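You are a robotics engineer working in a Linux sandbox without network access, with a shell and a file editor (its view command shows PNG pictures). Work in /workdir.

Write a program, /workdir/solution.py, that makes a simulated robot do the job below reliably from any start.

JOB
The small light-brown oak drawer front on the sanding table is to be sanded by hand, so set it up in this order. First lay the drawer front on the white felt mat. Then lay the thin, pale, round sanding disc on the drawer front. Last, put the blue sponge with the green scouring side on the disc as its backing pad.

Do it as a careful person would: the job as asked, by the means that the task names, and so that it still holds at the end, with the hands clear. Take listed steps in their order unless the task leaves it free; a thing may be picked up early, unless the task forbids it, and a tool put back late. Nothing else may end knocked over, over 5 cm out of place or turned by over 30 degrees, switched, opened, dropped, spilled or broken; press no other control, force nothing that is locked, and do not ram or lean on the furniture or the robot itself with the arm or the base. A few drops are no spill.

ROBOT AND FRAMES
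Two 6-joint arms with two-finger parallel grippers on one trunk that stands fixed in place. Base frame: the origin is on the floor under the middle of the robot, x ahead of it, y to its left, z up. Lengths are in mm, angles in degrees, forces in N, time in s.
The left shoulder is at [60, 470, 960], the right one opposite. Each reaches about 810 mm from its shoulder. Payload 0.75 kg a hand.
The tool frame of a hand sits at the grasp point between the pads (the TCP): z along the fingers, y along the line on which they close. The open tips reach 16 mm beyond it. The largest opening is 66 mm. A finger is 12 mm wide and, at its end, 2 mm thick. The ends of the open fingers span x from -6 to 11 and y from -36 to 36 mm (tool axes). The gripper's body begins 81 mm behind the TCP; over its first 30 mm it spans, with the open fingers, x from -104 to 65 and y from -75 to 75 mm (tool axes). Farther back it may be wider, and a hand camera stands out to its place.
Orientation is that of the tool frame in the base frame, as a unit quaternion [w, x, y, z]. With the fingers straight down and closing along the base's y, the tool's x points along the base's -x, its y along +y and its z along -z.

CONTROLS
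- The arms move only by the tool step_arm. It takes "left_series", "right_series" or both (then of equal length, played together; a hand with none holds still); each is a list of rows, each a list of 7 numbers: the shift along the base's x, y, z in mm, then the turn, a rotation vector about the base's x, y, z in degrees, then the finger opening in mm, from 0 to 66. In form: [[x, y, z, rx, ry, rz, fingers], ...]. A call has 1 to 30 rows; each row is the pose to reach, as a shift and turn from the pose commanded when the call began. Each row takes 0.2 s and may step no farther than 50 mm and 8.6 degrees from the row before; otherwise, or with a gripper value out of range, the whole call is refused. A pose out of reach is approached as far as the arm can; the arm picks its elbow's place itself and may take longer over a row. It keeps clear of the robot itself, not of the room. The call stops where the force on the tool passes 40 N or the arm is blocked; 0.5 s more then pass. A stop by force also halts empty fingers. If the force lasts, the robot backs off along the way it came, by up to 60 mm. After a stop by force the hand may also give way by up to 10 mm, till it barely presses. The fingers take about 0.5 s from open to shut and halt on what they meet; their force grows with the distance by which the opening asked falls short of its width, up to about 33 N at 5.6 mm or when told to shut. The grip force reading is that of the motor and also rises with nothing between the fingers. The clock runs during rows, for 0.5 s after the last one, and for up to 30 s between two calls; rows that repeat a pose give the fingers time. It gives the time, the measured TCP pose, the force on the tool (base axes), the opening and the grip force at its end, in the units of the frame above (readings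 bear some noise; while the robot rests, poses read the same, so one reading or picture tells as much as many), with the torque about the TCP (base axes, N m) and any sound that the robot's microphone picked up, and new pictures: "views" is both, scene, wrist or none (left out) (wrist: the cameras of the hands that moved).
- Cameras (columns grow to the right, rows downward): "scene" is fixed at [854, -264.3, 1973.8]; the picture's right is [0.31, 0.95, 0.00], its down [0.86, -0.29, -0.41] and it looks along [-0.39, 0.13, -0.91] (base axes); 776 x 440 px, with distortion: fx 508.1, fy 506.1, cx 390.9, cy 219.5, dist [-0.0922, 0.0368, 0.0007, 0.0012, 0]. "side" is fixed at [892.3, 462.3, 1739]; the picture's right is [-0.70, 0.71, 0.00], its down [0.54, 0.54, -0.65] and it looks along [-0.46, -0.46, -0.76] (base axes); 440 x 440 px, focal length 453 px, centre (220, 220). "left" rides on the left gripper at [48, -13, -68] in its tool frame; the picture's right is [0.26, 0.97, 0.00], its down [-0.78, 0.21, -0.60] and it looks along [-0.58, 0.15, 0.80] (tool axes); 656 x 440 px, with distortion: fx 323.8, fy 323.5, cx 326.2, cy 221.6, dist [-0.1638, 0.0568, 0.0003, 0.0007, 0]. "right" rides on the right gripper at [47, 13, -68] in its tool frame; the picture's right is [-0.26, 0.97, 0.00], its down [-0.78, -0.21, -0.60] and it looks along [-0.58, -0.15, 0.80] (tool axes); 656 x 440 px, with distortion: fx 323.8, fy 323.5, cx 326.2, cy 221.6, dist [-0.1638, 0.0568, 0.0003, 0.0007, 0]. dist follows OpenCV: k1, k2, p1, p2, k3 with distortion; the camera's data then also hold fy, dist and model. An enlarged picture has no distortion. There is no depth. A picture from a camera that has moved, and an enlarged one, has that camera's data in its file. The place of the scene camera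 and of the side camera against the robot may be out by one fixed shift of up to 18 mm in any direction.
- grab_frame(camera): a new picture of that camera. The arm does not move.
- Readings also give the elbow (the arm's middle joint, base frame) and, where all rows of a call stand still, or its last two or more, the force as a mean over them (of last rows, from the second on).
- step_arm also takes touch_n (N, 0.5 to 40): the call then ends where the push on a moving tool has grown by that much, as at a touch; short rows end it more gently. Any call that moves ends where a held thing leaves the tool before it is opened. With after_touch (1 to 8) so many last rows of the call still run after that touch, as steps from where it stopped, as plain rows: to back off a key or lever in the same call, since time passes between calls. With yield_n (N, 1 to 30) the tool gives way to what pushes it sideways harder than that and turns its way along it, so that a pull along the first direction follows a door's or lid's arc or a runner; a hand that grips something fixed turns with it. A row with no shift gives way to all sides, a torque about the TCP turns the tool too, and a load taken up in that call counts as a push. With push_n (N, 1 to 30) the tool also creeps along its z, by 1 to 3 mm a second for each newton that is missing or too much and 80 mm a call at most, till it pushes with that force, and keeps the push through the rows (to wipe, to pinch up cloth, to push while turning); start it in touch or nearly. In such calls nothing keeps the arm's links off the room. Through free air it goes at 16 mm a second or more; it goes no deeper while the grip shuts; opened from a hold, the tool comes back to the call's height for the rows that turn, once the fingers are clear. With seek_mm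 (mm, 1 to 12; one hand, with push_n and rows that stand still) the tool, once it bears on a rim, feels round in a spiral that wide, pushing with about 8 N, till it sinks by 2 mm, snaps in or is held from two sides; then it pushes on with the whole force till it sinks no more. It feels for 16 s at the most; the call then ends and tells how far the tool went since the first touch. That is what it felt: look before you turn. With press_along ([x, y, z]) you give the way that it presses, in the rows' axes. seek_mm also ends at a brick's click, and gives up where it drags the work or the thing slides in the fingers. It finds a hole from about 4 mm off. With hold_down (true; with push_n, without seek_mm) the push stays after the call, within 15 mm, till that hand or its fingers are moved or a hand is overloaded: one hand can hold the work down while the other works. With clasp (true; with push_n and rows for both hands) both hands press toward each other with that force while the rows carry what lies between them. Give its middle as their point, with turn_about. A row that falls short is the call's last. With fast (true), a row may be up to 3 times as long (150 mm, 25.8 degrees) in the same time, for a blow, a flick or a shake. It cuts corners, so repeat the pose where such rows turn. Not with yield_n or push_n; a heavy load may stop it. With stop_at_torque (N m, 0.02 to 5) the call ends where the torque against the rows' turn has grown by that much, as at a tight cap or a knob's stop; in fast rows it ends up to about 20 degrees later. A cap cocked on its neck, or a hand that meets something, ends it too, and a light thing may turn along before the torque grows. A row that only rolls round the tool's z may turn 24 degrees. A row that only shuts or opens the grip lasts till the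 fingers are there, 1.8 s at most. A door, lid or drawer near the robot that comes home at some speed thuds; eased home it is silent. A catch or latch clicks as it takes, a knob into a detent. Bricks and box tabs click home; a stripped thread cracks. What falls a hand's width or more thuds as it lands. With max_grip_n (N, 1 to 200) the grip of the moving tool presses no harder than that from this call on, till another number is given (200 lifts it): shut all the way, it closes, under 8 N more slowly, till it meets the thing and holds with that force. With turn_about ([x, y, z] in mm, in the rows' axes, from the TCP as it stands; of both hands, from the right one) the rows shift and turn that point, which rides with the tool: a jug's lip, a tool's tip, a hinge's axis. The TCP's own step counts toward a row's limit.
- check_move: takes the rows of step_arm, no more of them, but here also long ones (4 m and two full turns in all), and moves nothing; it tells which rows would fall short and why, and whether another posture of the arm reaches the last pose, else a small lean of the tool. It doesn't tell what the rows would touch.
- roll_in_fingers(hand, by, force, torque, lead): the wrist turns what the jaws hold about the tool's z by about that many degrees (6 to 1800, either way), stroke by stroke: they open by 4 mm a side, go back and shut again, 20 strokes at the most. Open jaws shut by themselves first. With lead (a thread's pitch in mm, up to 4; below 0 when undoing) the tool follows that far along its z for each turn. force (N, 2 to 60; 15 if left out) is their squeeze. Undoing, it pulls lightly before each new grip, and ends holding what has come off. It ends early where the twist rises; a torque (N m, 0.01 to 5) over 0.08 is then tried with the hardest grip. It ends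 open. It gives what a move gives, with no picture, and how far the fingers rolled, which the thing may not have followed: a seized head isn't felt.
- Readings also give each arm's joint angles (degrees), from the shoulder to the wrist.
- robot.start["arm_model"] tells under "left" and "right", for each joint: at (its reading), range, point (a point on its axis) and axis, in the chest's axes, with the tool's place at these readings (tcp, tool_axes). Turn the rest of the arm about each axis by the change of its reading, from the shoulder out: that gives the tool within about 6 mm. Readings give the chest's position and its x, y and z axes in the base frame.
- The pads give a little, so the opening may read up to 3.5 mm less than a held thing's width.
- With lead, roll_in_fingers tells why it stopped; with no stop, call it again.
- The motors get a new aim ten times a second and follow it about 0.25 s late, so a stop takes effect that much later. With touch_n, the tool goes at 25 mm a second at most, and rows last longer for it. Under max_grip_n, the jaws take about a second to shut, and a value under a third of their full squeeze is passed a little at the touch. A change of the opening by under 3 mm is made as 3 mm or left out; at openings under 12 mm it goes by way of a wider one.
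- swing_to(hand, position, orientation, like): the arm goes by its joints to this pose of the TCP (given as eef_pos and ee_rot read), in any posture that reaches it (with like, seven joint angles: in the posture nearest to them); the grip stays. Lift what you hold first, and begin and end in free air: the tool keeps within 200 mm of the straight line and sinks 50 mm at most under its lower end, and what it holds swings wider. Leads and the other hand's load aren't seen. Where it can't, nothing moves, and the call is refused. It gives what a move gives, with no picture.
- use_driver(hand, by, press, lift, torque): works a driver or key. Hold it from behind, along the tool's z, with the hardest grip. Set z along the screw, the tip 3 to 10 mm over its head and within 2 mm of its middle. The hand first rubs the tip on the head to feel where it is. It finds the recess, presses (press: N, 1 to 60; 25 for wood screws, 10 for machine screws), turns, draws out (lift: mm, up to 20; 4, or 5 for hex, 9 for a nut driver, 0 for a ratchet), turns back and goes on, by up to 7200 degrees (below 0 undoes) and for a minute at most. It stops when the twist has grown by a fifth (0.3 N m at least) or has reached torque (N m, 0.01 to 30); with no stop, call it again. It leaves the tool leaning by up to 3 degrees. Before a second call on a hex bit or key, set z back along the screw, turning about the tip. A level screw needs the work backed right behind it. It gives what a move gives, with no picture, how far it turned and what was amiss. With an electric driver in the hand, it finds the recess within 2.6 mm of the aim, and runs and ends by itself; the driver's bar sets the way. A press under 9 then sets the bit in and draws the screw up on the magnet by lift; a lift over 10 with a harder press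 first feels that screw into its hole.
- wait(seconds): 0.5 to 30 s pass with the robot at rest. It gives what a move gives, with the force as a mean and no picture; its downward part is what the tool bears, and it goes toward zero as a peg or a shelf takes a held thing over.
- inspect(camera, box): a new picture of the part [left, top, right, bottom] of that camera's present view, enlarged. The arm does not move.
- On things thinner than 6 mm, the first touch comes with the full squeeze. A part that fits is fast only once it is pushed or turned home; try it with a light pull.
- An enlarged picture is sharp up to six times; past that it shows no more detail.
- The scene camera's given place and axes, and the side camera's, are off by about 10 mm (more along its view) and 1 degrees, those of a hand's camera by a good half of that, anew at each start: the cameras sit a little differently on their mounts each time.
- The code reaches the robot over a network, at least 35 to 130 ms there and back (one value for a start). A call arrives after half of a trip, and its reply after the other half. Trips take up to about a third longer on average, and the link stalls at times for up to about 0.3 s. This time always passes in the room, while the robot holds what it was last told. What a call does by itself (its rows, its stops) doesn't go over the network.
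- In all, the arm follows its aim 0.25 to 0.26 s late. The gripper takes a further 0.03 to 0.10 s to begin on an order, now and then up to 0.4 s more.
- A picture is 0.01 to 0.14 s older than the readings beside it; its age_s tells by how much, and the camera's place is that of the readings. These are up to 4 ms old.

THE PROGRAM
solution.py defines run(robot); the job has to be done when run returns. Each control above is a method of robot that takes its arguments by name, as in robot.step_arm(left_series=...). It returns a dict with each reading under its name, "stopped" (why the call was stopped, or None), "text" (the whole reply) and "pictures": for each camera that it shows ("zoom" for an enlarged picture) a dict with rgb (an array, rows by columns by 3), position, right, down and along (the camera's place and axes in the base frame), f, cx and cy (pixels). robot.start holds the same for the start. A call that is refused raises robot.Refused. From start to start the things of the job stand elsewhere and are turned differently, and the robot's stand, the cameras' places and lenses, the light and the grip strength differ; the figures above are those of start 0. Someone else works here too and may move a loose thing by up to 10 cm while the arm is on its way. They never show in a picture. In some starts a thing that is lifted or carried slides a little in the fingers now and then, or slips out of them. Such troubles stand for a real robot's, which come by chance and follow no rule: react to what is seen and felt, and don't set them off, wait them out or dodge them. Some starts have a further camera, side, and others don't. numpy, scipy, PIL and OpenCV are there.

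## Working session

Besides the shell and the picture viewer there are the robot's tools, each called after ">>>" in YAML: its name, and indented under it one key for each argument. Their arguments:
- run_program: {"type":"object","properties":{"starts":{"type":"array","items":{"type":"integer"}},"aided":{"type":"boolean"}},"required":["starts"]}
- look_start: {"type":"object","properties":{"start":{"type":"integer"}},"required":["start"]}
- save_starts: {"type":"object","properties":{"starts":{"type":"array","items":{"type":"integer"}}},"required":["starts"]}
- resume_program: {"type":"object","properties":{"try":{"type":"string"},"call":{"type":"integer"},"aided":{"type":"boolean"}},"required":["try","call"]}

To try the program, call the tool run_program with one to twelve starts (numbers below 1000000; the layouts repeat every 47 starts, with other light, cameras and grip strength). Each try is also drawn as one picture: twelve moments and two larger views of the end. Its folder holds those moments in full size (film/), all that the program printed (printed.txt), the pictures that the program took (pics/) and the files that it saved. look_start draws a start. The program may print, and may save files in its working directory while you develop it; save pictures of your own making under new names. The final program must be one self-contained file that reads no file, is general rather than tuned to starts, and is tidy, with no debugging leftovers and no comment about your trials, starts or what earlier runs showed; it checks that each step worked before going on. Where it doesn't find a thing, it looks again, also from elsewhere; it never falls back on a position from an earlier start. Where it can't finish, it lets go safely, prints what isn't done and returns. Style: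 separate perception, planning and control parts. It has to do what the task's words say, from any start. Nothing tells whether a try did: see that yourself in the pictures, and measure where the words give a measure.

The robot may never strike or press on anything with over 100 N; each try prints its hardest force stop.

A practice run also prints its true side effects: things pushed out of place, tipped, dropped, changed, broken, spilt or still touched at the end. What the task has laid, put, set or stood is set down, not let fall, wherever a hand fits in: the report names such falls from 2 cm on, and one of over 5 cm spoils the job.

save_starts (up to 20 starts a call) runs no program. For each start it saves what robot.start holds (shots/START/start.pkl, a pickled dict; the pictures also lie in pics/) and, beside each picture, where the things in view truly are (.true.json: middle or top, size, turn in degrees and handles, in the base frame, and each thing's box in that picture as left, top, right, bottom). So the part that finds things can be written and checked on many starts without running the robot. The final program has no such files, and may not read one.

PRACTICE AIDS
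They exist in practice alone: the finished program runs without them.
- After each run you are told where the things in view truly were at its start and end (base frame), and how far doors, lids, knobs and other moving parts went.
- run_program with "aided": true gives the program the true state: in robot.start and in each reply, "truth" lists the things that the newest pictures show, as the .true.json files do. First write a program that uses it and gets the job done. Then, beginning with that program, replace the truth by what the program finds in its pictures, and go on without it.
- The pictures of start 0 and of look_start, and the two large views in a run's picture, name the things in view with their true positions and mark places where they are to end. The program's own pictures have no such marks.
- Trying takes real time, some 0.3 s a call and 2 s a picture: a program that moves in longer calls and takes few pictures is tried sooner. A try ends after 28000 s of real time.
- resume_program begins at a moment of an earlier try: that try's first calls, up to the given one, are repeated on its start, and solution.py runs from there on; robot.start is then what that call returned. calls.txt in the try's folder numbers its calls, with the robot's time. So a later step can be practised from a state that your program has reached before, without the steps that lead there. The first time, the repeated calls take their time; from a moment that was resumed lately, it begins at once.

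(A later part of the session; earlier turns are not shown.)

```bash
cd /workdir; ls; wc -l src/*.py; cat src/p1.py
```

```text
dev
pics
runs
shots
solution.py
src
src_v1
start0
   483 src/p1.py
   319 src/p2.py
   525 src/p3.py
  1327 src/work.py
  2654 total
"""Sets up a drawer front for hand sanding: front on the mat, disc on the front, sponge on the disc.

All places are in the table frame (mm): x inward from the table's front edge, y to the left of
the seam between its two perforated panels, z up from its top. Its axes are those of the base.
The holes of the table top serve every camera as a calibration target.
"""
from dataclasses import dataclass, replace
from functools import cache
from itertools import product

import cv2
import numpy as np
from scipy.ndimage import map_coordinates
from scipy.optimize import least_squares
from scipy.spatial import cKDTree
from scipy.spatial.transform import Rotation


# ======================================================================================
# Geometry
# ======================================================================================

UP = np.array([0.0, 0.0, 1.0])

STACK = ("mat", "front", "disc", "sponge")
SIZES = {"mat": (172, 152, 8), "front": (300, 150, 21), "disc": (125, 125, 2), "sponge": (94, 65, 32)}
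RIM_WIDTH, RIM_HEIGHT = 18, 5
MAT_GIVE = 2.5      # how far the front sinks into the felt


def turn(vector):
    """Rotation matrix of a rotation vector in degrees."""
    return Rotation.from_rotvec(np.asarray(vector, float), degrees=True).as_matrix()


def turn_of(matrix):
    """Rotation vector in degrees of a rotation matrix."""
    return Rotation.from_matrix(matrix).as_rotvec(degrees=True)


def yawed(angle):
    return turn(angle * UP)


def wrapped(angle, period=360):
    return (angle + period / 2) % period - period / 2


def bearing(vector):
    return np.degrees(np.arctan2(vector[1], vector[0]))


def norm(vector):
    return np.linalg.norm(vector, axis=-1)


@dataclass(frozen=True)
class Frame:
    """A place and three axes. A hand's frame has the tool's axes and sits between the fingertips."""
    place: np.ndarray
    axes: np.ndarray

    @property
    def yaw(self):
        return bearing(self.axes[:, 0])

    def point(self, local):
        return self.place + np.asarray(local, float) @ self.axes.T

    def local(self, points):
        return (points - self.place) @ self.axes

    def shifted(self, shift):
        return replace(self, place=self.place + shift)

    def at_height(self, height):
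        return self.shifted((height - self.place[2]) * UP)

    def carried(self, before, after):
        """This frame once something that it is fixed to has gone from before to after."""
        return replace(self, place=after.point(before.local(self.place)), axes=after.axes @ before.axes.T @ self.axes)

    def way_to(self, other, step, turn_step=5):
        """Frames from here to the other, in even steps of so many mm and degrees at most."""
        shift, angles = other.place - self.place, turn_of(other.axes @ self.axes.T)
        count = int(max(norm(shift) / step, norm(angles) / turn_step)) + 1
        return [replace(self, place=self.place + share * shift, axes=turn(share * angles) @ self.axes)
                for share in np.arange(1, count + 1) / count]


@dataclass(frozen=True)
class Thing(Frame):
    """A box or disc. Its frame sits in the middle of its underside, with x along the long side."""
    name: str

    @property
    def size(self):
        return np.array(SIZES[self.name], float)

    @property
    def top(self):
        return self.place[2] + self.size[2]

    def gap(self, points):
        """Level distance of points from the outline, negative inside it."""
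        flat = self.local(points)[..., :2]
        if self.name == "disc":
            return norm(flat) - self.size[0] / 2
        beyond = abs(flat) - self.size[:2] / 2
        return norm(np.maximum(beyond, 0)) + np.minimum(beyond.max(axis=-1), 0)

    def gap_to(self, other):
        return min(self.gap(other.outline()[0]).min(), other.gap(self.outline()[0]).min())

    def stray_from(self, other):
        """How far the same thing lies from another sighting of it, at its outline's worst point."""
        turned = 0 if self.name == "disc" else np.radians(abs(wrapped(self.yaw - other.yaw, 180)))
        return norm((self.place - other.place)[:2]) + turned * self.size[0] / 4

    def outline(self):
        """Points round the underside's edge and their outward normals."""
        points, normals = local_outline(self.name)
        return self.point(points), normals @ self.axes.T


@cache
def local_outline(name):
    half = np.array(SIZES[name]) / 2
    if name == "disc":
        normals = np.array([yawed(angle)[:, 0] for angle in range(0, 360, 6)])
        return normals * half[0], normals
    points, normals = [], []
    for axis, sign in product((0, 1), (-1, 1)):
        span = half[1 - axis] - 8
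        for offset in np.linspace(-span, span, int(min(span / 2.2, 22))):
            normals.append(sign * np.eye(3)[axis])
            points.append(normals[-1] * half[axis] + np.eye(3)[1 - axis] * offset)
    return np.array(points), np.array(normals)


# ======================================================================================
# Perception
# ======================================================================================

ROW_PITCH, HOLE_PITCH = 25.5, 25.6
HOLES = np.array([[ROW_PITCH * (row + 0.5), y, 0.0] for row in range(28) for k in range(28)
                  for y in (-8.6 - 25.89 * (k + row % 2 / 2), 21.2 + 25.32 * (k - row % 2 / 2))])
HOLE_TREE = cKDTree(HOLES)
HOLE_SHIFTS = np.array([[ROW_PITCH * row, HOLE_PITCH * k / 2, 0.0] for row in range(-4, 5)
                        for k in range(-8, 9) if (row + k) % 2 == 0])
ROUGH_ORIGIN = np.array([450.0, 0.0, 920.0])    # where the search for the table begins (base frame)
WORK_AREA = (-170, 400, -620, 720)

# One finger's edges that its hand camera sees (tool frame; y from the finger's inner face).
FINGER_EDGE = np.array([[14.2, 12.6, -8.1], [10.2, 0.05, 15.7], [0.0, -0.15, 15.1], [-8.6, 2.3, -7.8]])


@dataclass(frozen=True)
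class View:
    """A picture with its camera's axes and position, and the colour that the table has in it."""
    picture: dict
    axes: np.ndarray
    position: np.ndarray
    white: np.ndarray = None

    @classmethod
    def of(cls, picture):
        axes = np.array([picture[key] for key in ("right", "down", "along")], float).T
        return cls(picture, Rotation.from_matrix(axes).as_matrix(), np.array(picture["position"], float))

    @property
    def lens(self):
        p = self.picture
        matrix = np.array([[p["f"], 0, p["cx"]], [0, p.get("fy", p["f"]), p["cy"]], [0, 0, 1.0]])
        return matrix, np.array(p.get("dist", np.zeros(5)), float)

    def moved(self, shift, angles=(0, 0, 0)):
        return replace(self, axes=turn(angles) @ self.axes, position=self.position + shift)

    def project(self, points):
        matrix, (k1, k2, p1, p2, k3) = self.lens
        seen = (points - self.position) @ self.axes
        x, y = (np.clip(seen[..., i] / np.maximum(seen[..., 2], 1e-3), -3, 3) for i in (0, 1))
        r2 = np.minimum(x * x + y * y, 4)
        gain = 1 + k1 * r2 + k2 * r2 ** 2 + k3 * r2 ** 3
        bent = np.stack([x * gain + 2 * p1 * x * y + p2 * (r2 + 2 * x * x),
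                         y * gain + p1 * (r2 + 2 * y * y) + 2 * p2 * x * y], axis=-1)
        return bent * np.diag(matrix)[:2] + matrix[:2, 2]

    def rays(self, pixels):
        flat = cv2.undistortPointsIter(pixels.reshape(-1, 1, 2), *self.lens, None, None, (3, 30, 1e-4))
        return np.c_[flat.reshape(-1, 2), np.ones(len(pixels))]

    def on_table(self, rays):
        ways = rays @ self.axes.T
        return self.position - ways * (self.position[2] / np.minimum(ways[:, 2:], -1e-3))

    def colours(self, points):
        """Colours at a two-dimensional array of points; black outside the picture."""
        pixels = self.project(points).astype(np.float32)
        return cv2.remap(self.picture["rgb"].astype(np.float32), pixels, None, cv2.INTER_LINEAR)

    def shows(self, points):
        pixels = self.project(points)
        return np.all((pixels > 1) & (pixels < np.array(self.picture["rgb"].shape[1::-1]) - 2), axis=-1)


def level_grid(area, height, step):
    x, y = np.meshgrid(np.arange(area[0], area[1], step), np.arange(area[2], area[3], step), indexing="ij")
    return np.stack([x, y, np.full(x.shape, height)], axis=-1).astype(float)


def round_kernel(size):
    return cv2.getStructuringElement(cv2.MORPH_ELLIPSE, (size, size))


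def find_holes(view, area):
    """Camera rays to the dark spots on a light ground within an area of the table's plane."""
    grid = level_grid(area, 0, 1)
    grey = view.colours(grid).mean(axis=2)
    smooth = cv2.GaussianBlur(grey, (0, 0), 1)
    ground = cv2.morphologyEx(smooth, cv2.MORPH_CLOSE, round_kernel(17))
    depth = cv2.GaussianBlur(1 - grey / (ground + 1), (0, 0), 2)
    ring = round_kernel(19)
    ring[3:-3, 3:-3] &= 1 - round_kernel(13)
    peaks = (depth == cv2.dilate(depth, np.ones((11, 11)))) & (depth > 0.18)
    peaks &= (cv2.erode(smooth, ring) > 0.72 * ground) & (ground > 60)
    i, j = np.array(np.nonzero(peaks[9:-9, 9:-9])) + 9
    if len(i) == 0:
        return np.zeros((0, 3))
    points = grid[i, j]
    for axis, (before, after) in enumerate([(depth[i - 1, j], depth[i + 1, j]), (depth[i, j - 1], depth[i, j + 1])]):
        points[:, axis] += (before - after) / (2 * (before + after - 2 * depth[i, j]) - 1e-9)
    return view.rays(view.project(points))


def fit_camera(prior, view, rays, points):
    """Robust fit of a camera's pose to rays and their points, held loosely to a prior pose."""
    focal = view.picture["f"]
    weights = np.repeat([0.01, 0.05], 3)
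    for spread in (2, 2, 0.5, 0.5, 0.5, 0.5):
        offsets = points - view.position
        seen = offsets @ view.axes
        misses = focal * (seen[:, :2] / seen[:, 2:] - rays[:, :2])
        slopes = np.zeros((len(points), 2, 3))
        slopes[:, 0, 0] = slopes[:, 1, 1] = focal / seen[:, 2]
        slopes[:, :, 2] = -focal * seen[:, :2] / seen[:, 2:] ** 2
        slopes = slopes @ view.axes.T
        slopes = np.concatenate([-slopes, np.radians(np.cross(slopes, offsets[:, None]))], axis=2)
        trust = 1 / np.sqrt(1 + (norm(misses) / spread) ** 2)
        strayed = np.r_[view.position - prior.position, turn_of(view.axes @ prior.axes.T)]
        system = np.vstack([(slopes * trust[:, None, None]).reshape(-1, 6), np.diag(weights)])
        step = np.linalg.lstsq(system, -np.r_[(misses * trust[:, None]).ravel(), weights * strayed], rcond=None)[0]
        view = view.moved(step[:3], step[3:])
    return view, norm(misses)


def snap_to_holes(prior, view, rays, stages):
    """Match and fit in stages of (rays to use, tolerance); gives the view and how many holes agree."""
    misses = np.zeros(0)
    for chosen, tolerance in stages:
        distances, nearest = HOLE_TREE.query(view.on_table(rays))
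        matched = chosen & (distances < tolerance)
        if matched.sum() >= 2:
            view, misses = fit_camera(prior, view, rays[matched], HOLES[nearest[matched]])
    return view, int((misses < 1).sum())


def settle_on_holes(view, rays):
    """Fit a view that is nearly right to all its holes, and note the table's colour between them."""
    view, count = snap_to_holes(view, view, rays, [(True, 6), (True, 3), (True, 2)])
    between = view.on_table(rays)[:, None] + [[0, 12, 0], [0, -12, 0]]
    return replace(view, white=np.median(view.colours(between).reshape(-1, 3), axis=0) + 1), count


def grow_on_holes(prior, rays):
    """The camera's pose up to a whole shift of the hole pattern, grown outward from a few holes."""
    if len(rays) < 12:
        return None
    spots = prior.on_table(rays)
    company = np.array([len(near) for near in cKDTree(spots).query_ball_point(spots, 45)])
    inside = (spots[:, 0] > 0) & (abs(spots[:, 1]) < 650)
    best, most = None, 11
    for seed in np.argsort(norm(spots - prior.position) / 60 - np.minimum(company, 8) - 9 * inside)[:16:4]:
        away = norm(spots - spots[seed])
        stages = [(away < reach, tolerance) for reach, tolerance in
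                  ((32, 7), (58, 6), (90, 5), (140, 4), (220, 3), (350, 2.5), (2000, 2))]
        start = prior.moved(HOLES[HOLE_TREE.query(spots[seed])[1]] - spots[seed])
        view, count = snap_to_holes(prior, start, rays, stages)
        if count > most:
            best, most = view, count
        if most > 0.8 * len(rays):
            break
    return best


def register_scene_camera(picture):
    """The scene camera's view in the table frame: the first row marks the edge, the best fit the seam."""
    prior = View.of(picture).moved(-ROUGH_ORIGIN)
    rays = find_holes(prior, (-150, 560, -700, 700))
    view = grow_on_holes(prior, rays)
    if view is None:
        return None
    view = view.moved([6 * ROW_PITCH, 0, 0])
    distances, nearest = HOLE_TREE.query(view.on_table(rays))
    rows, counts = np.unique(HOLES[nearest[distances < 2], 0] // ROW_PITCH, return_counts=True)
    first = rows[np.argmax(counts >= 8)]
    trials = [settle_on_holes(view.moved([-first * ROW_PITCH, (k + first % 2 / 2) * HOLE_PITCH, 0]), rays)[0]
              for k in range(-9, 10)]
    return min(trials, key=lambda trial: np.minimum(HOLE_TREE.query(trial.on_table(rays))[0], 2.5).sum())


def register_hand_camera(prior, landmarks):
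    """A hand camera's view in the table frame. Of the poses that the holes allow, it takes the one
    in which the landmarks lie where they are known to be, else the one nearest to the prior."""
    x, y = prior.position[:2] + 120 * prior.axes[:2, 2]
    rays = find_holes(prior, (x - 260, x + 260, y - 260, y + 260))
    view = grow_on_holes(prior, rays)
    if view is None:
        return None, False
    view, _ = settle_on_holes(view, rays)
    strays = norm((view.position + HOLE_SHIFTS - prior.position)[:, :2])
    shifts = HOLE_SHIFTS[np.argsort(strays)[:19]]
    merits = np.array([sum(edge_evidence(view.moved(shift), thing) for thing in landmarks) for shift in shifts])
    best, second = np.argsort(-merits)[:2]
    confirmed = merits[best] > max(1.3 * merits[second], 12)
    view, count = settle_on_holes(view.moved(shifts[best if confirmed else 0]), rays)
    return (view, confirmed) if count >= 12 else (None, False)


def likeness(name, colours, white):
    """How much each colour looks like the named thing, from 0 to 1."""
    logs = np.log((colours + 1) / white)
    red, blue, light = logs[..., 0] - logs[..., 1], logs[..., 2] - logs[..., 1], logs.mean(axis=-1)

    def ramp(value, low, high):
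        return np.clip((value - low) / (high - low), 0, 1)

    if name == "front":
        return ramp(red, 0.04, 0.16) * ramp(red - blue, 0.15, 0.55) * ramp(light, -2.2, -1.6)
    if name == "sponge":
        return ramp(red, -0.05, -0.3) * ramp(light, -2.0, -1.5)
    if name == "mat":
        return ramp(light, -0.05, 0.2) * ramp(np.hypot(red, blue), 0.2, 0.12)
    return ramp(np.hypot(red + 0.032, blue + 0.036), 0.05, 0.012) * ramp(light, -0.8, -0.5)


def edge_profiles(view, thing, offsets):
    """Likeness across a thing's silhouette, at offsets outward from each outline point in view."""
    points, normals = thing.outline()
    upper = (((view.position - points) * normals).sum(axis=1) < 0) | (thing.name in ("mat", "disc"))
    points = points + np.outer(upper, thing.size[2] * thing.axes[:, 2])
    across = points[:, None] + offsets[:, None] * normals[:, None]
    along = np.cross(normals, thing.axes[:, 2])
    colours = np.mean([view.colours(across + k * along[:, None]) for k in range(-3, 4)], axis=0)
    shown = view.shows(across).all(axis=1)
    return points[shown], normals[shown], likeness(thing.name, colours, view.white)[shown]


def edge_evidence(view, thing):
    """Roughly the number of outline points at which the picture has the thing's edge."""
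    _, _, profiles = edge_profiles(view, thing, np.array([-5.0, -3.0, 3.0, 5.0]))
    return (profiles @ [0.5, 0.5, -0.5, -0.5]).sum()


def edge_offsets(view, thing, reach):
    """Outline points, normals and how far outward of each the picture has the thing's edge."""
    offsets = np.arange(-reach - 4, reach + 4.1, 0.5)
    points, normals, profiles = edge_profiles(view, thing, offsets)
    if len(points) == 0:
        return points, normals, np.zeros(0)
    drops = cv2.filter2D(profiles, -1, np.r_[np.ones(6), 0, -np.ones(6)][None] / 6)[:, 8:-8]
    weights = np.maximum(drops - 0.8 * drops.max(axis=1, keepdims=True), 0) + 1e-9
    weights *= abs(np.arange(drops.shape[1]) - drops.argmax(axis=1)[:, None]) <= 5
    found = drops.max(axis=1) > 0.3
    return points[found], normals[found], (weights @ offsets[8:-8] / weights.sum(axis=1))[found]


def fit_outline(view, thing):
    """Slide and turn a thing onto its edges in a view. Gives the thing, the share of its outline
    that agrees, and how firmly the weakest direction is held (in outline points)."""
    radius = thing.size[0] / 2
    for reach in (14, 8, 4, 3):
        points, normals, offsets = edge_offsets(view, thing, reach)
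        if len(points) < 8:
            return thing, 0.0, 0.0
        slopes = np.c_[normals[:, :2], np.cross(points - thing.place, normals) @ thing.axes[:, 2] / radius]
        step = least_squares(lambda s: np.r_[slopes @ s - offsets, 0.05 * s], np.zeros(3),
                             loss="cauchy", f_scale=reach / 4).x
        thing = replace(thing.shifted([*step[:2], 0]), axes=thing.axes @ yawed(np.degrees(step[2] / radius)))
    agreeing = slopes[abs(slopes @ step - offsets) < 2, :2]
    return thing, len(agreeing) / len(thing.outline()[0]), np.linalg.eigvalsh(agreeing.T @ agreeing)[0]


def slid_guesses(thing):
    """Poses round a thing's own, from which a fit finds it after it has slid or swung in a grip."""
    return [replace(thing.shifted(thing.axes @ [along, aside, 0]), axes=thing.axes @ yawed(aside / 2))
            for along, aside in ((0, -20), (0, 20), (0, -40), (0, 40), (20, 0))]


def rough_places(view, name, covers):
    """The best few matches of a thing's footprint, anywhere in the work area; covers may hide parts of it."""
    step, size = 4, SIZES[name]
    grid = level_grid(WORK_AREA, 0, step)
    layers = [cv2.blur(view.colours(level_grid(WORK_AREA, height, step / 2)), (3, 3))[::2, ::2]
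              for height in (0, size[2])]
    image = likeness(name, np.array(layers), view.white).min(axis=0)
    for cover in covers:
        image[cover.gap(grid) < 0] = 0.5
    half = step * int(np.hypot(*size[:2]) / 2 / step + 7)
    window = level_grid((-half, half + 1, -half, half + 1), 0, step)
    shapes = [Thing(np.zeros(3), yawed(yaw), name) for yaw in range(-90, 90, 180 if name == "disc" else 6)]
    matches = []
    for gaps in (shape.gap(window) for shape in shapes):
        inner, outer = (gaps < -2) & (gaps > -30), (gaps > 4) & (gaps < 22)
        matches.append(cv2.filter2D(image, -1, inner / inner.sum() - outer / outer.sum(), borderType=0))
    best, which = np.max(matches, axis=0), np.argmax(matches, axis=0)
    peaks = np.argwhere((best == cv2.dilate(best, np.ones((21, 21)))) & (best > 0.15))
    peaks = sorted(peaks, key=lambda at: -best[tuple(at)])[:3]
    return [shapes[which[i, j]].shifted(grid[i, j]) for i, j in peaks]


def at_rest(thing, others):
    """The thing, level, on the highest of the others that lies under its middle."""
    under = [other.top - MAT_GIVE * (other.name == "mat" and thing.name == "front") for other in others
             if STACK.index(other.name) < STACK.index(thing.name) and other.gap(thing.place) < 0]
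    return replace(thing, axes=yawed(thing.yaw)).at_height(max(under, default=0.0))


def find_thing(view, name, others, enlarge=None):
    """The best fit of the named thing in a view, or None; enlarge(thing) may give a sharper view."""
    covers = [other for other in others if (name, other.name) == ("mat", "front")]
    for rough in rough_places(view, name, covers):
        thing = at_rest(rough, others)
        thing = thing.shifted((view.position - rough.place) * [1, 1, 0] * thing.place[2] / view.position[2])
        thing, share, _ = fit_outline(view, thing)
        if share > 0.2:
            thing, share, firmness = fit_outline(enlarge(thing) if enlarge else view, at_rest(thing, others))
            uncovered = min([np.mean(cover.gap(thing.outline()[0]) > 6) for cover in covers], default=1)
            if share > (0.7 if name == "mat" else 0.55) * uncovered and firmness > 6:
                return thing
    return None


def locate_camera_on_hand(view, opening):
    """A hand camera's pose in the tool frame, fitted to the outline of the open fingers."""
    points, ahead = [], []
    for sign in (-1, 1):
        corners = (FINGER_EDGE + [0, opening / 2, 0]) * [1, sign, 1]
        for start, end in zip(corners[1:], corners[:-1]):
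            line = start + np.linspace(0.12, 0.88, 13)[:, None] * (end - start)
            points.append(line)
            ahead.append(line + sign * 0.02 * (end - start))
    points, ahead = np.vstack(points), np.vstack(ahead)

    def drawn(candidate):
        pixels = candidate.project(points)
        along = candidate.project(ahead) - pixels
        return pixels, along[:, ::-1] * [1, -1] / norm(along)[:, None]

    def grey(pixels, blur):
        image = cv2.GaussianBlur(view.picture["rgb"].mean(axis=2), (0, 0), blur)
        return map_coordinates(image, [pixels[..., 1], pixels[..., 0]], order=1)

    shifts = np.array(list(product(np.arange(-18, 18.1, 1.5), repeat=3)))
    pixels, normals = view.project(points[::2] - shifts[:, None]), drawn(view)[1][::2]
    contrast = (grey(pixels + 3 * normals, 2) - grey(pixels - 3 * normals, 2)).mean(axis=1)
    change = np.r_[shifts[contrast.argmax()], 0, 0, 0]
    for reach in (6, 4, 3):
        pixels, normals = drawn(view.moved(change[:3], change[3:]))
        offsets = np.arange(-reach, reach + 0.1, 0.25)
        rises = np.gradient(grey(pixels[:, None] + offsets[:, None] * normals[:, None], 0.7), axis=1)
        weights = np.maximum(rises - rises.max(axis=1, keepdims=True) / 2, 0) + 1e-9
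        weights *= abs(offsets - offsets[rises.argmax(axis=1)][:, None]) < 2
        edges = pixels + normals * (weights @ offsets / weights.sum(axis=1))[:, None]

        def misses(c):
            across = ((view.moved(c[:3], c[3:]).project(points) - edges) * normals).sum(axis=1)
            return np.r_[across, c * np.repeat([0.1, 1.3], 3)]

        fit = least_squares(misses, change, loss="soft_l1", f_scale=0.6)
        change = fit.x
    return view.moved(change[:3], change[3:]) if np.median(abs(fit.fun)) < 0.5 else None
```

```bash
cd /workdir; cat src/p2.py
```

```text
# ======================================================================================
# Planning
# ======================================================================================

SHOULDERS = {"left": np.array([60.0, 470.0, 960.0]), "right": np.array([60.0, -470.0, 960.0])}
UPPER_ARM, FOREARM, ELBOW_OFFSET = 305.9, 300.0, 11.31
EASY_SPAN = 568                                         # from shoulder to wrist
TIP = np.array([5.0, 0.0, 15.5])                        # between the fingertips, from the TCP
WRIST = np.array([0.0, 0.0, -200.0]) - TIP              # the wrist, from the fingertips
TOOL_ON_WRIST = np.array([[0.0, 0.0, 1.0], [0.0, 1.0, 0.0], [-1.0, 0.0, 0.0]])
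JOINT_RANGE = np.array([(-120, 120), (-60, 64), (36, 164), (-165, 165), (-100, 120), (-165, 165)])

BACK_OF_TABLE, BACK_HEIGHT = 245, 21        # other work lies beyond this line
TRAVEL_HEIGHT = 130
CARRY_GAP = 12
SPONGE_GAP = 30                             # its far end droops
WIDE_OPEN = 66
FRONT_BITES, DISC_BITE = (45, 35), 22       # how far the fingers reach over each
RAKE_OPENING = 40
CORNER_CHORD = 50                           # across the sponge's corner, where the fingers meet it


class Setback(Exception):
    """A step didn't go as planned; the hand backs off and the table is looked at anew."""


def leaning(heading, lean):
    """Tool axes: fingers down, leaning toward the heading, closing across it."""
    return yawed(heading) @ turn([0, -lean, 0]) @ np.diag([-1.0, 1.0, -1.0])


def sideways(side, heading, dip=0.0):
    """Tool axes: fingers toward the heading, one above the other, the camera on the upper side."""
    return leaning(heading, 90 - dip) @ yawed(90 if side == "left" else -90)


def ahead_of(frame):
    """The level direction in which a hand points or, with its fingers straight down, its camera looks."""
    return yawed(bearing(frame.axes[:, 2] - 0.1 * frame.axes[:, 0] * frame.axes[2, 2] ** 8))[:, 0]


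def lift_of_tips(lean):
    """Height of the middle of the fingers' ends when their lower corner touches."""
    return 5 * np.sin(np.radians(lean))


@dataclass(frozen=True)
class Arm:
    """The kinematics of an arm whose shoulder is at a given place."""
    side: str
    shoulder: np.ndarray

    @property
    def signs(self):
        mirror = 1 if self.side == "right" else -1
        return np.array([mirror, 1, 1, mirror, 1, mirror])

    def postures(self, frame):
        """Joint angles for a hand's frame, with the wrist upright and flipped; at most stretched."""
        wrist = frame.point(WRIST) - self.shoulder
        span = np.clip(norm(wrist), 20, UPPER_ARM + FOREARM - 1)
        rise = np.degrees(np.arctan2(wrist[2], norm(wrist[:2])))
        upper, fore = (np.degrees(np.arccos((a * a + span * span - b * b) / (2 * a * span)))
                       for a, b in ((UPPER_ARM, FOREARM), (FOREARM, UPPER_ARM)))
        forearm = yawed(bearing(wrist)) @ turn([0, fore - rise, 0])
        roll, bend, spin = Rotation.from_matrix(forearm.T @ frame.axes @ TOOL_ON_WRIST.T).as_euler("XYX", degrees=True)
        arm = [bearing(wrist), 90 - ELBOW_OFFSET - rise - upper, ELBOW_OFFSET + upper + fore]
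        return wrapped(np.array([arm + [roll, bend, spin], arm + [roll + 180, -bend, spin + 180]])) * self.signs

    def posture_near(self, frame, joints):
        changes = wrapped(self.postures(frame) - joints)
        return joints + changes[np.argmin(abs(changes).sum(axis=1))]

    def frame_at(self, joints):
        waist, shoulder, elbow, *wrist = joints * self.signs
        upper = yawed(waist) @ turn([0, shoulder + ELBOW_OFFSET - 90, 0])
        forearm = yawed(waist) @ turn([0, shoulder + elbow - 90, 0])
        axes = forearm @ Rotation.from_euler("XYX", wrist, degrees=True).as_matrix() @ TOOL_ON_WRIST
        return Frame(self.shoulder + UPPER_ARM * upper[:, 0] + FOREARM * forearm[:, 0] - axes @ WRIST, axes)

    def above(self, frame, height):
        """A frame raised to a height, and drawn toward the shoulder where the arm would be stretched."""
        frame = frame.at_height(max(height, frame.place[2]))
        wrist = frame.point(WRIST) - self.shoulder
        excess = norm(wrist[:2]) - np.sqrt(EASY_SPAN ** 2 - wrist[2] ** 2)
        return frame.shifted(-max(excess, 0) * yawed(bearing(wrist))[:, 0])

    def strain(self, frames, flipped=False):
        """How awkward the worst of some frames is for the arm; infinite if one is out of reach."""
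        joints = np.array([self.postures(frame)[int(flipped)] for frame in frames])
        if np.any((joints < JOINT_RANGE[:, 0]) | (joints > JOINT_RANGE[:, 1])):
            return np.inf
        elbow, bend = joints[:, 2], abs(joints[:, 4])
        return (np.maximum([(60 - elbow) / 12, (elbow - 148) / 8, (25 - bend) / 12], 0) ** 2).sum(axis=0).max()


def ground_height(points, things):
    """Height of what lies under points: the table with its ledge and apron, or a thing."""
    x = points[..., 0]
    height = np.select([x > BACK_OF_TABLE, x > -4, x > -24, x > -140], [BACK_HEIGHT, 0, -26, -98], -87.0)
    for thing in things:
        height = np.where(thing.gap(points) < 4, np.maximum(height, thing.top), height)
    return height


def clearance(frames, opening, things):
    """Least height over the ground of the hand's parts, other than the fingers' ends."""
    fingers = [(x, opening / 2 + y, z) for x, y, z in
               ((-30, 12, -55), (11, 25, -55), (-10, 25, -55), (-43, 26, -88), (13, 26, -88))]
    rail = list(product((-43, -15, 10), (0, 25, 50, 77), (-91, -118)))
    others = [(53, 22, -74), (53, 22, -95), (-120, 27, -115), (-120, 27, -160), (30, 35, -215), (-40, 35, -215)]
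    parts = np.array(fingers + rail + others)
    points = np.array([frame.point(np.vstack([parts, parts * [1, -1, 1]])) for frame in frames])
    return (points[..., 2] - ground_height(points, things)).min()


def slides_freely(stages, others):
    """Whether a thing keeps off the others through the stages, or at least comes no nearer."""
    return all(stage.gap_to(other) > min(8, stages[0].gap_to(other) - 1) for other in others for stage in stages)


def others_than(world, *names):
    return [thing for thing in world.values() if thing.name not in names]


def best_of(options, purpose):
    """The plan with the least cost among (cost, plan) pairs."""
    cost, plan = min(options, key=lambda option: option[0], default=(np.inf, None))
    if not np.isfinite(cost):
        raise Setback(f"no way to {purpose}")
    return plan


def lookout(frame, thing):
    """A hand's frame drawn back till its camera has a thing and the table round it in view."""
    ahead = ahead_of(frame)
    return frame.shifted(min(0, (thing.place - frame.place) @ ahead - 50) * ahead)


def stand_off(grip, bite):
    """Where a sideways hand stands before it goes in, and after it has come out."""
    return grip.shifted(-(bite + 18) * ahead_of(grip))


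def can_take_by_faces(arm, grip, bite, others):
    """Whether the lower finger has room beside the table's edge, and the arm reaches."""
    frames = [grip, stand_off(grip, bite)]
    return (grip.place[0] < -11 and all(other.gap(grip.place) > 10 for other in others)
            and np.isfinite(arm.strain(frames, flipped=True)) and clearance(frames, 40, others) > 0)


# ---- the drawer front ----

def front_goal(world):
    """On the mat's middle, lengthwise, as far as the table's edge and its back allow."""
    mat = world["mat"]
    place = [np.clip(mat.place[0], 45, BACK_OF_TABLE - 150), mat.place[1], mat.top - MAT_GIVE]
    return Thing(np.array(place), np.eye(3), "front")


def facing_inward(front):
    return replace(front, axes=yawed(wrapped(front.yaw, 180)))


def front_grip(front, bite):
    """The right hand's frame with a finger on each face of the front's near end."""
    front = facing_inward(front)
    place = front.point([bite - front.size[0] / 2, 0, (front.size[2] - RIM_HEIGHT) / 2])
    return Frame(place, sideways("right", front.yaw))


def front_bite(arm, world):
    """How far the fingers can reach over the front's overhanging end; None if it can't be taken as it lies."""
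    front = facing_inward(world["front"])
    on_mat = front.gap_to(world["mat"]) < 0
    if abs(front.yaw) > (45 if on_mat else 20):
        return None
    return next((bite for bite in FRONT_BITES[:1 + on_mat]
                 if can_take_by_faces(arm, front_grip(front, bite), bite, others_than(world, "front"))), None)


def plan_front_drag(arm, world):
    """A pinch on a long rim, and the stages in which it drags the front till one end overhangs."""
    front, others = world["front"], others_than(world, "front")
    beside_mat = np.array([66, world["mat"].outline()[0][:, 1].min() - front.size[1] / 2 - 35, front.place[2]])
    shares = np.linspace(0, 1, 13)
    options = []
    for yaw in (wrapped(front.yaw), wrapped(front.yaw + 180)):
        ways = ([Thing(front.place + s * (beside_mat - front.place) - [0, bulge * np.sin(np.pi * s), 0],
                       yawed(yaw * (1 - s)), "front") for s in shares] for bulge in range(0, 121, 15))
        stages = next((way for way in ways if slides_freely(way, others)), None)
        if stages is None:
            continue
        for rim, along, lean in product((-1, 1), (0, -35, 35, -70, -105), (0, 12, 24, 36)):
            place = [along, rim * (front.size[1] - RIM_WIDTH) / 2, front.size[2] - RIM_HEIGHT + lift_of_tips(lean)]
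            pinch = Frame(stages[0].point(place), leaning(yaw, lean))
            frames = [pinch.carried(stages[0], stage) for stage in stages[::3]]
            overhang = max(0, 10 - min(frame.place[0] for frame in frames))
            cost = arm.strain(frames) + abs(yaw) / 30 + abs(along) / 50 + lean / 20 + overhang / 10
            options.append((cost, (pinch, stages)))
    return best_of(options, "drag the drawer front")


def plan_front_carry(arm, world, front, grip):
    """The hand's frame that lays the front, held as it is, on the mat, turned no more than the arm needs."""
    frames = [(yaw, grip.carried(front, replace(front_goal(world), axes=yawed(yaw)))) for yaw in range(-20, 41, 5)]
    return best_of([(arm.strain([frame], flipped=True) + abs(yaw) / 8, frame) for yaw, frame in frames],
                   "lay the drawer front on the mat")


# ---- the disc ----

def disc_grip(disc):
    """The left hand's frame with a finger on each face of the disc's near edge."""
    return Frame(disc.place + [DISC_BITE - disc.size[0] / 2, 0, disc.size[2] / 2], sideways("left", 0))


def rake_frames(disc, goal, lean):
    """The hand's frames behind the disc and at the end of a pull that brings it to a goal."""
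    back = (disc.place - goal) / norm(disc.place - goal)
    touching = np.sqrt((disc.size[0] / 2) ** 2 - (RAKE_OPENING / 2) ** 2) + 5
    return [Frame(place, leaning(bearing(back), lean)).at_height(lift_of_tips(lean))
            for place in (disc.place + (touching + 10) * back, goal + touching * back)]


def plan_disc_rake(arm, world):
    """A pull, by two fingers behind it, that leaves the disc partly over the table's edge."""
    disc, others = world["disc"], others_than(world, "disc")
    options = []
    for aside in range(-120, 121, 15):
        goal = replace(disc, place=np.array([19, disc.place[1] + aside, 0]))
        grip = disc_grip(goal)
        if not can_take_by_faces(arm, grip, DISC_BITE, others) or not slides_freely([disc] + disc.way_to(goal, 25), others):
            continue
        cost = arm.strain([stand_off(grip, DISC_BITE)], flipped=True) + abs(aside) / 60
        for lean in range(15, 46, 5):
            frames = rake_frames(disc, goal.place, lean)
            tips = frames[0].point([[0, side * (RAKE_OPENING / 2 + 6), 0] for side in (-1, 1)])
            blocked = ground_height(tips, others).max() > 0
            if clearance(frames[0].way_to(frames[1], 30) + frames, RAKE_OPENING, others) > 4:
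                options.append((cost + arm.strain(frames) + lean / 20 + 6 * blocked, frames))
    return best_of(options, "pull the disc to the table's edge")


def disc_hover(offset, place, front, heading, dip):
    """The hand's frame that holds the disc, given by its offset in the hand, just clear of the front."""
    axes = sideways("left", heading, dip)
    height = front.top + CARRY_GAP + SIZES["disc"][0] / 2 * np.sin(np.radians(dip))
    return Frame(np.r_[place[:2], height] - axes @ offset, axes)


def disc_release(frame, front):
    """Where the opened hand has lowered the disc's near edge, and begins to draw out from under it."""
    return frame.shifted(-14 * ahead_of(frame)).at_height(front.top + 13)


def plan_disc_carry(arm, world, grip):
    """The hand's way with the disc: low, and dipping only over the front, till its far edge hovers there."""
    disc, front = world["disc"], facing_inward(world["front"])
    offset, others = grip.local(disc.place), others_than(world, "disc")
    lifted = disc_hover(offset, disc.place + [12, 0, 0], front, 0, 0)
    options = []
    for back, heading, dip, early in product((0, 20, 40, 60), range(-70, -29, 10), (24, 32, 40), (6, 15)):
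        goal = front.point([-back, 0, 0])
        frames = [lifted, disc_hover(offset, goal + [-12, 55, 0], front, heading / 2, early),
                  disc_hover(offset, goal, front, heading, dip)]
        if clearance(lifted.way_to(frames[1], 30) + frames[1].way_to(frames[2], 15), 2, others) > 5 and \
                clearance([disc_release(frames[2], front)], 16, others) > 1:
            cost = arm.strain(frames, flipped=True) + back / 8 + dip / 6 + early / 9 + abs(heading + 55) / 30
            options.append((cost, (frames, goal)))
    return best_of(options, "lay the disc on the drawer front")


# ---- the sponge ----

def corner_grip(sponge, corner, lean):
    """The hand's frame across a corner of the sponge, whose sides are too far apart for the fingers."""
    outward = np.r_[corner, 0] / np.sqrt(2)
    place = np.r_[corner, 0] * (sponge.size + 2) / 2 - (CORNER_CHORD / 2 - 5) * outward + (4 + lean / 4) * UP
    return Frame(sponge.point(place), leaning(bearing(sponge.axes @ -outward), lean))


def plan_sponge_grips(arm, world):
    """The corner and lean at which the sponge is taken, and the hand's frame that sets it on the disc."""
    sponge, disc, others = world["sponge"], world["disc"], others_than(world, "sponge")

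    def cost_of(frame):
        frames = [frame, frame.at_height(disc.top + sponge.size[2] + 8)]
        return arm.strain(frames) if clearance(frames, WIDE_OPEN, others) > 5 else np.inf

    outward = bearing(disc.place - arm.shoulder)
    options = []
    for corner in product((-1, 1), repeat=2):
        turned = wrapped(bearing(ahead_of(corner_grip(sponge, corner, 0))) - bearing(sponge.place - arm.shoulder))
        for lean in range(20, 56, 5):
            grip = corner_grip(sponge, corner, lean)
            tips = grip.point([[0, side * (WIDE_OPEN / 2 + 3), 0] for side in (-1, 1)])
            blocked = ground_height(tips, others).max() > grip.place[2] - 3
            taking = cost_of(grip) + abs(lean - 25) / 15 + (turned / 70) ** 2 + 8 * blocked
            for more, aside, short in product((0, 10), (0, -15, 15), (4, 12)) if np.isfinite(taking) else ():
                yaw = sponge.yaw + outward + aside - bearing(ahead_of(grip))
                goal = Thing(disc.place + disc.size[2] * UP - short * yawed(outward)[:, 0], yawed(yaw), "sponge")
                setting = corner_grip(goal, corner, lean + more)
                options.append((taking + cost_of(setting) + more / 10 + abs(aside) / 30 + short / 3,
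                                (corner, lean, setting)))
    return best_of(options, "put the sponge on the disc")


def plan_sponge_way(world, grip, setting):
    """The hand's frames with the sponge: just over the table, rising only before the stack."""
    sponge, others = world["sponge"], others_than(world, "sponge")
    high = setting.shifted(SPONGE_GAP * UP)
    frames = [grip] + grip.way_to(setting, 15, 8)
    near = [min(sponge.carried(grip, frame).gap_to(other) for other in others) < 35 for frame in frames]
    rise_at = frames[max(near.index(True) - 1, 0)]
    low = grip.place[2] + SPONGE_GAP
    return [grip.at_height(low), rise_at.at_height(low), rise_at.at_height(max(high.place[2], low)), high]
```

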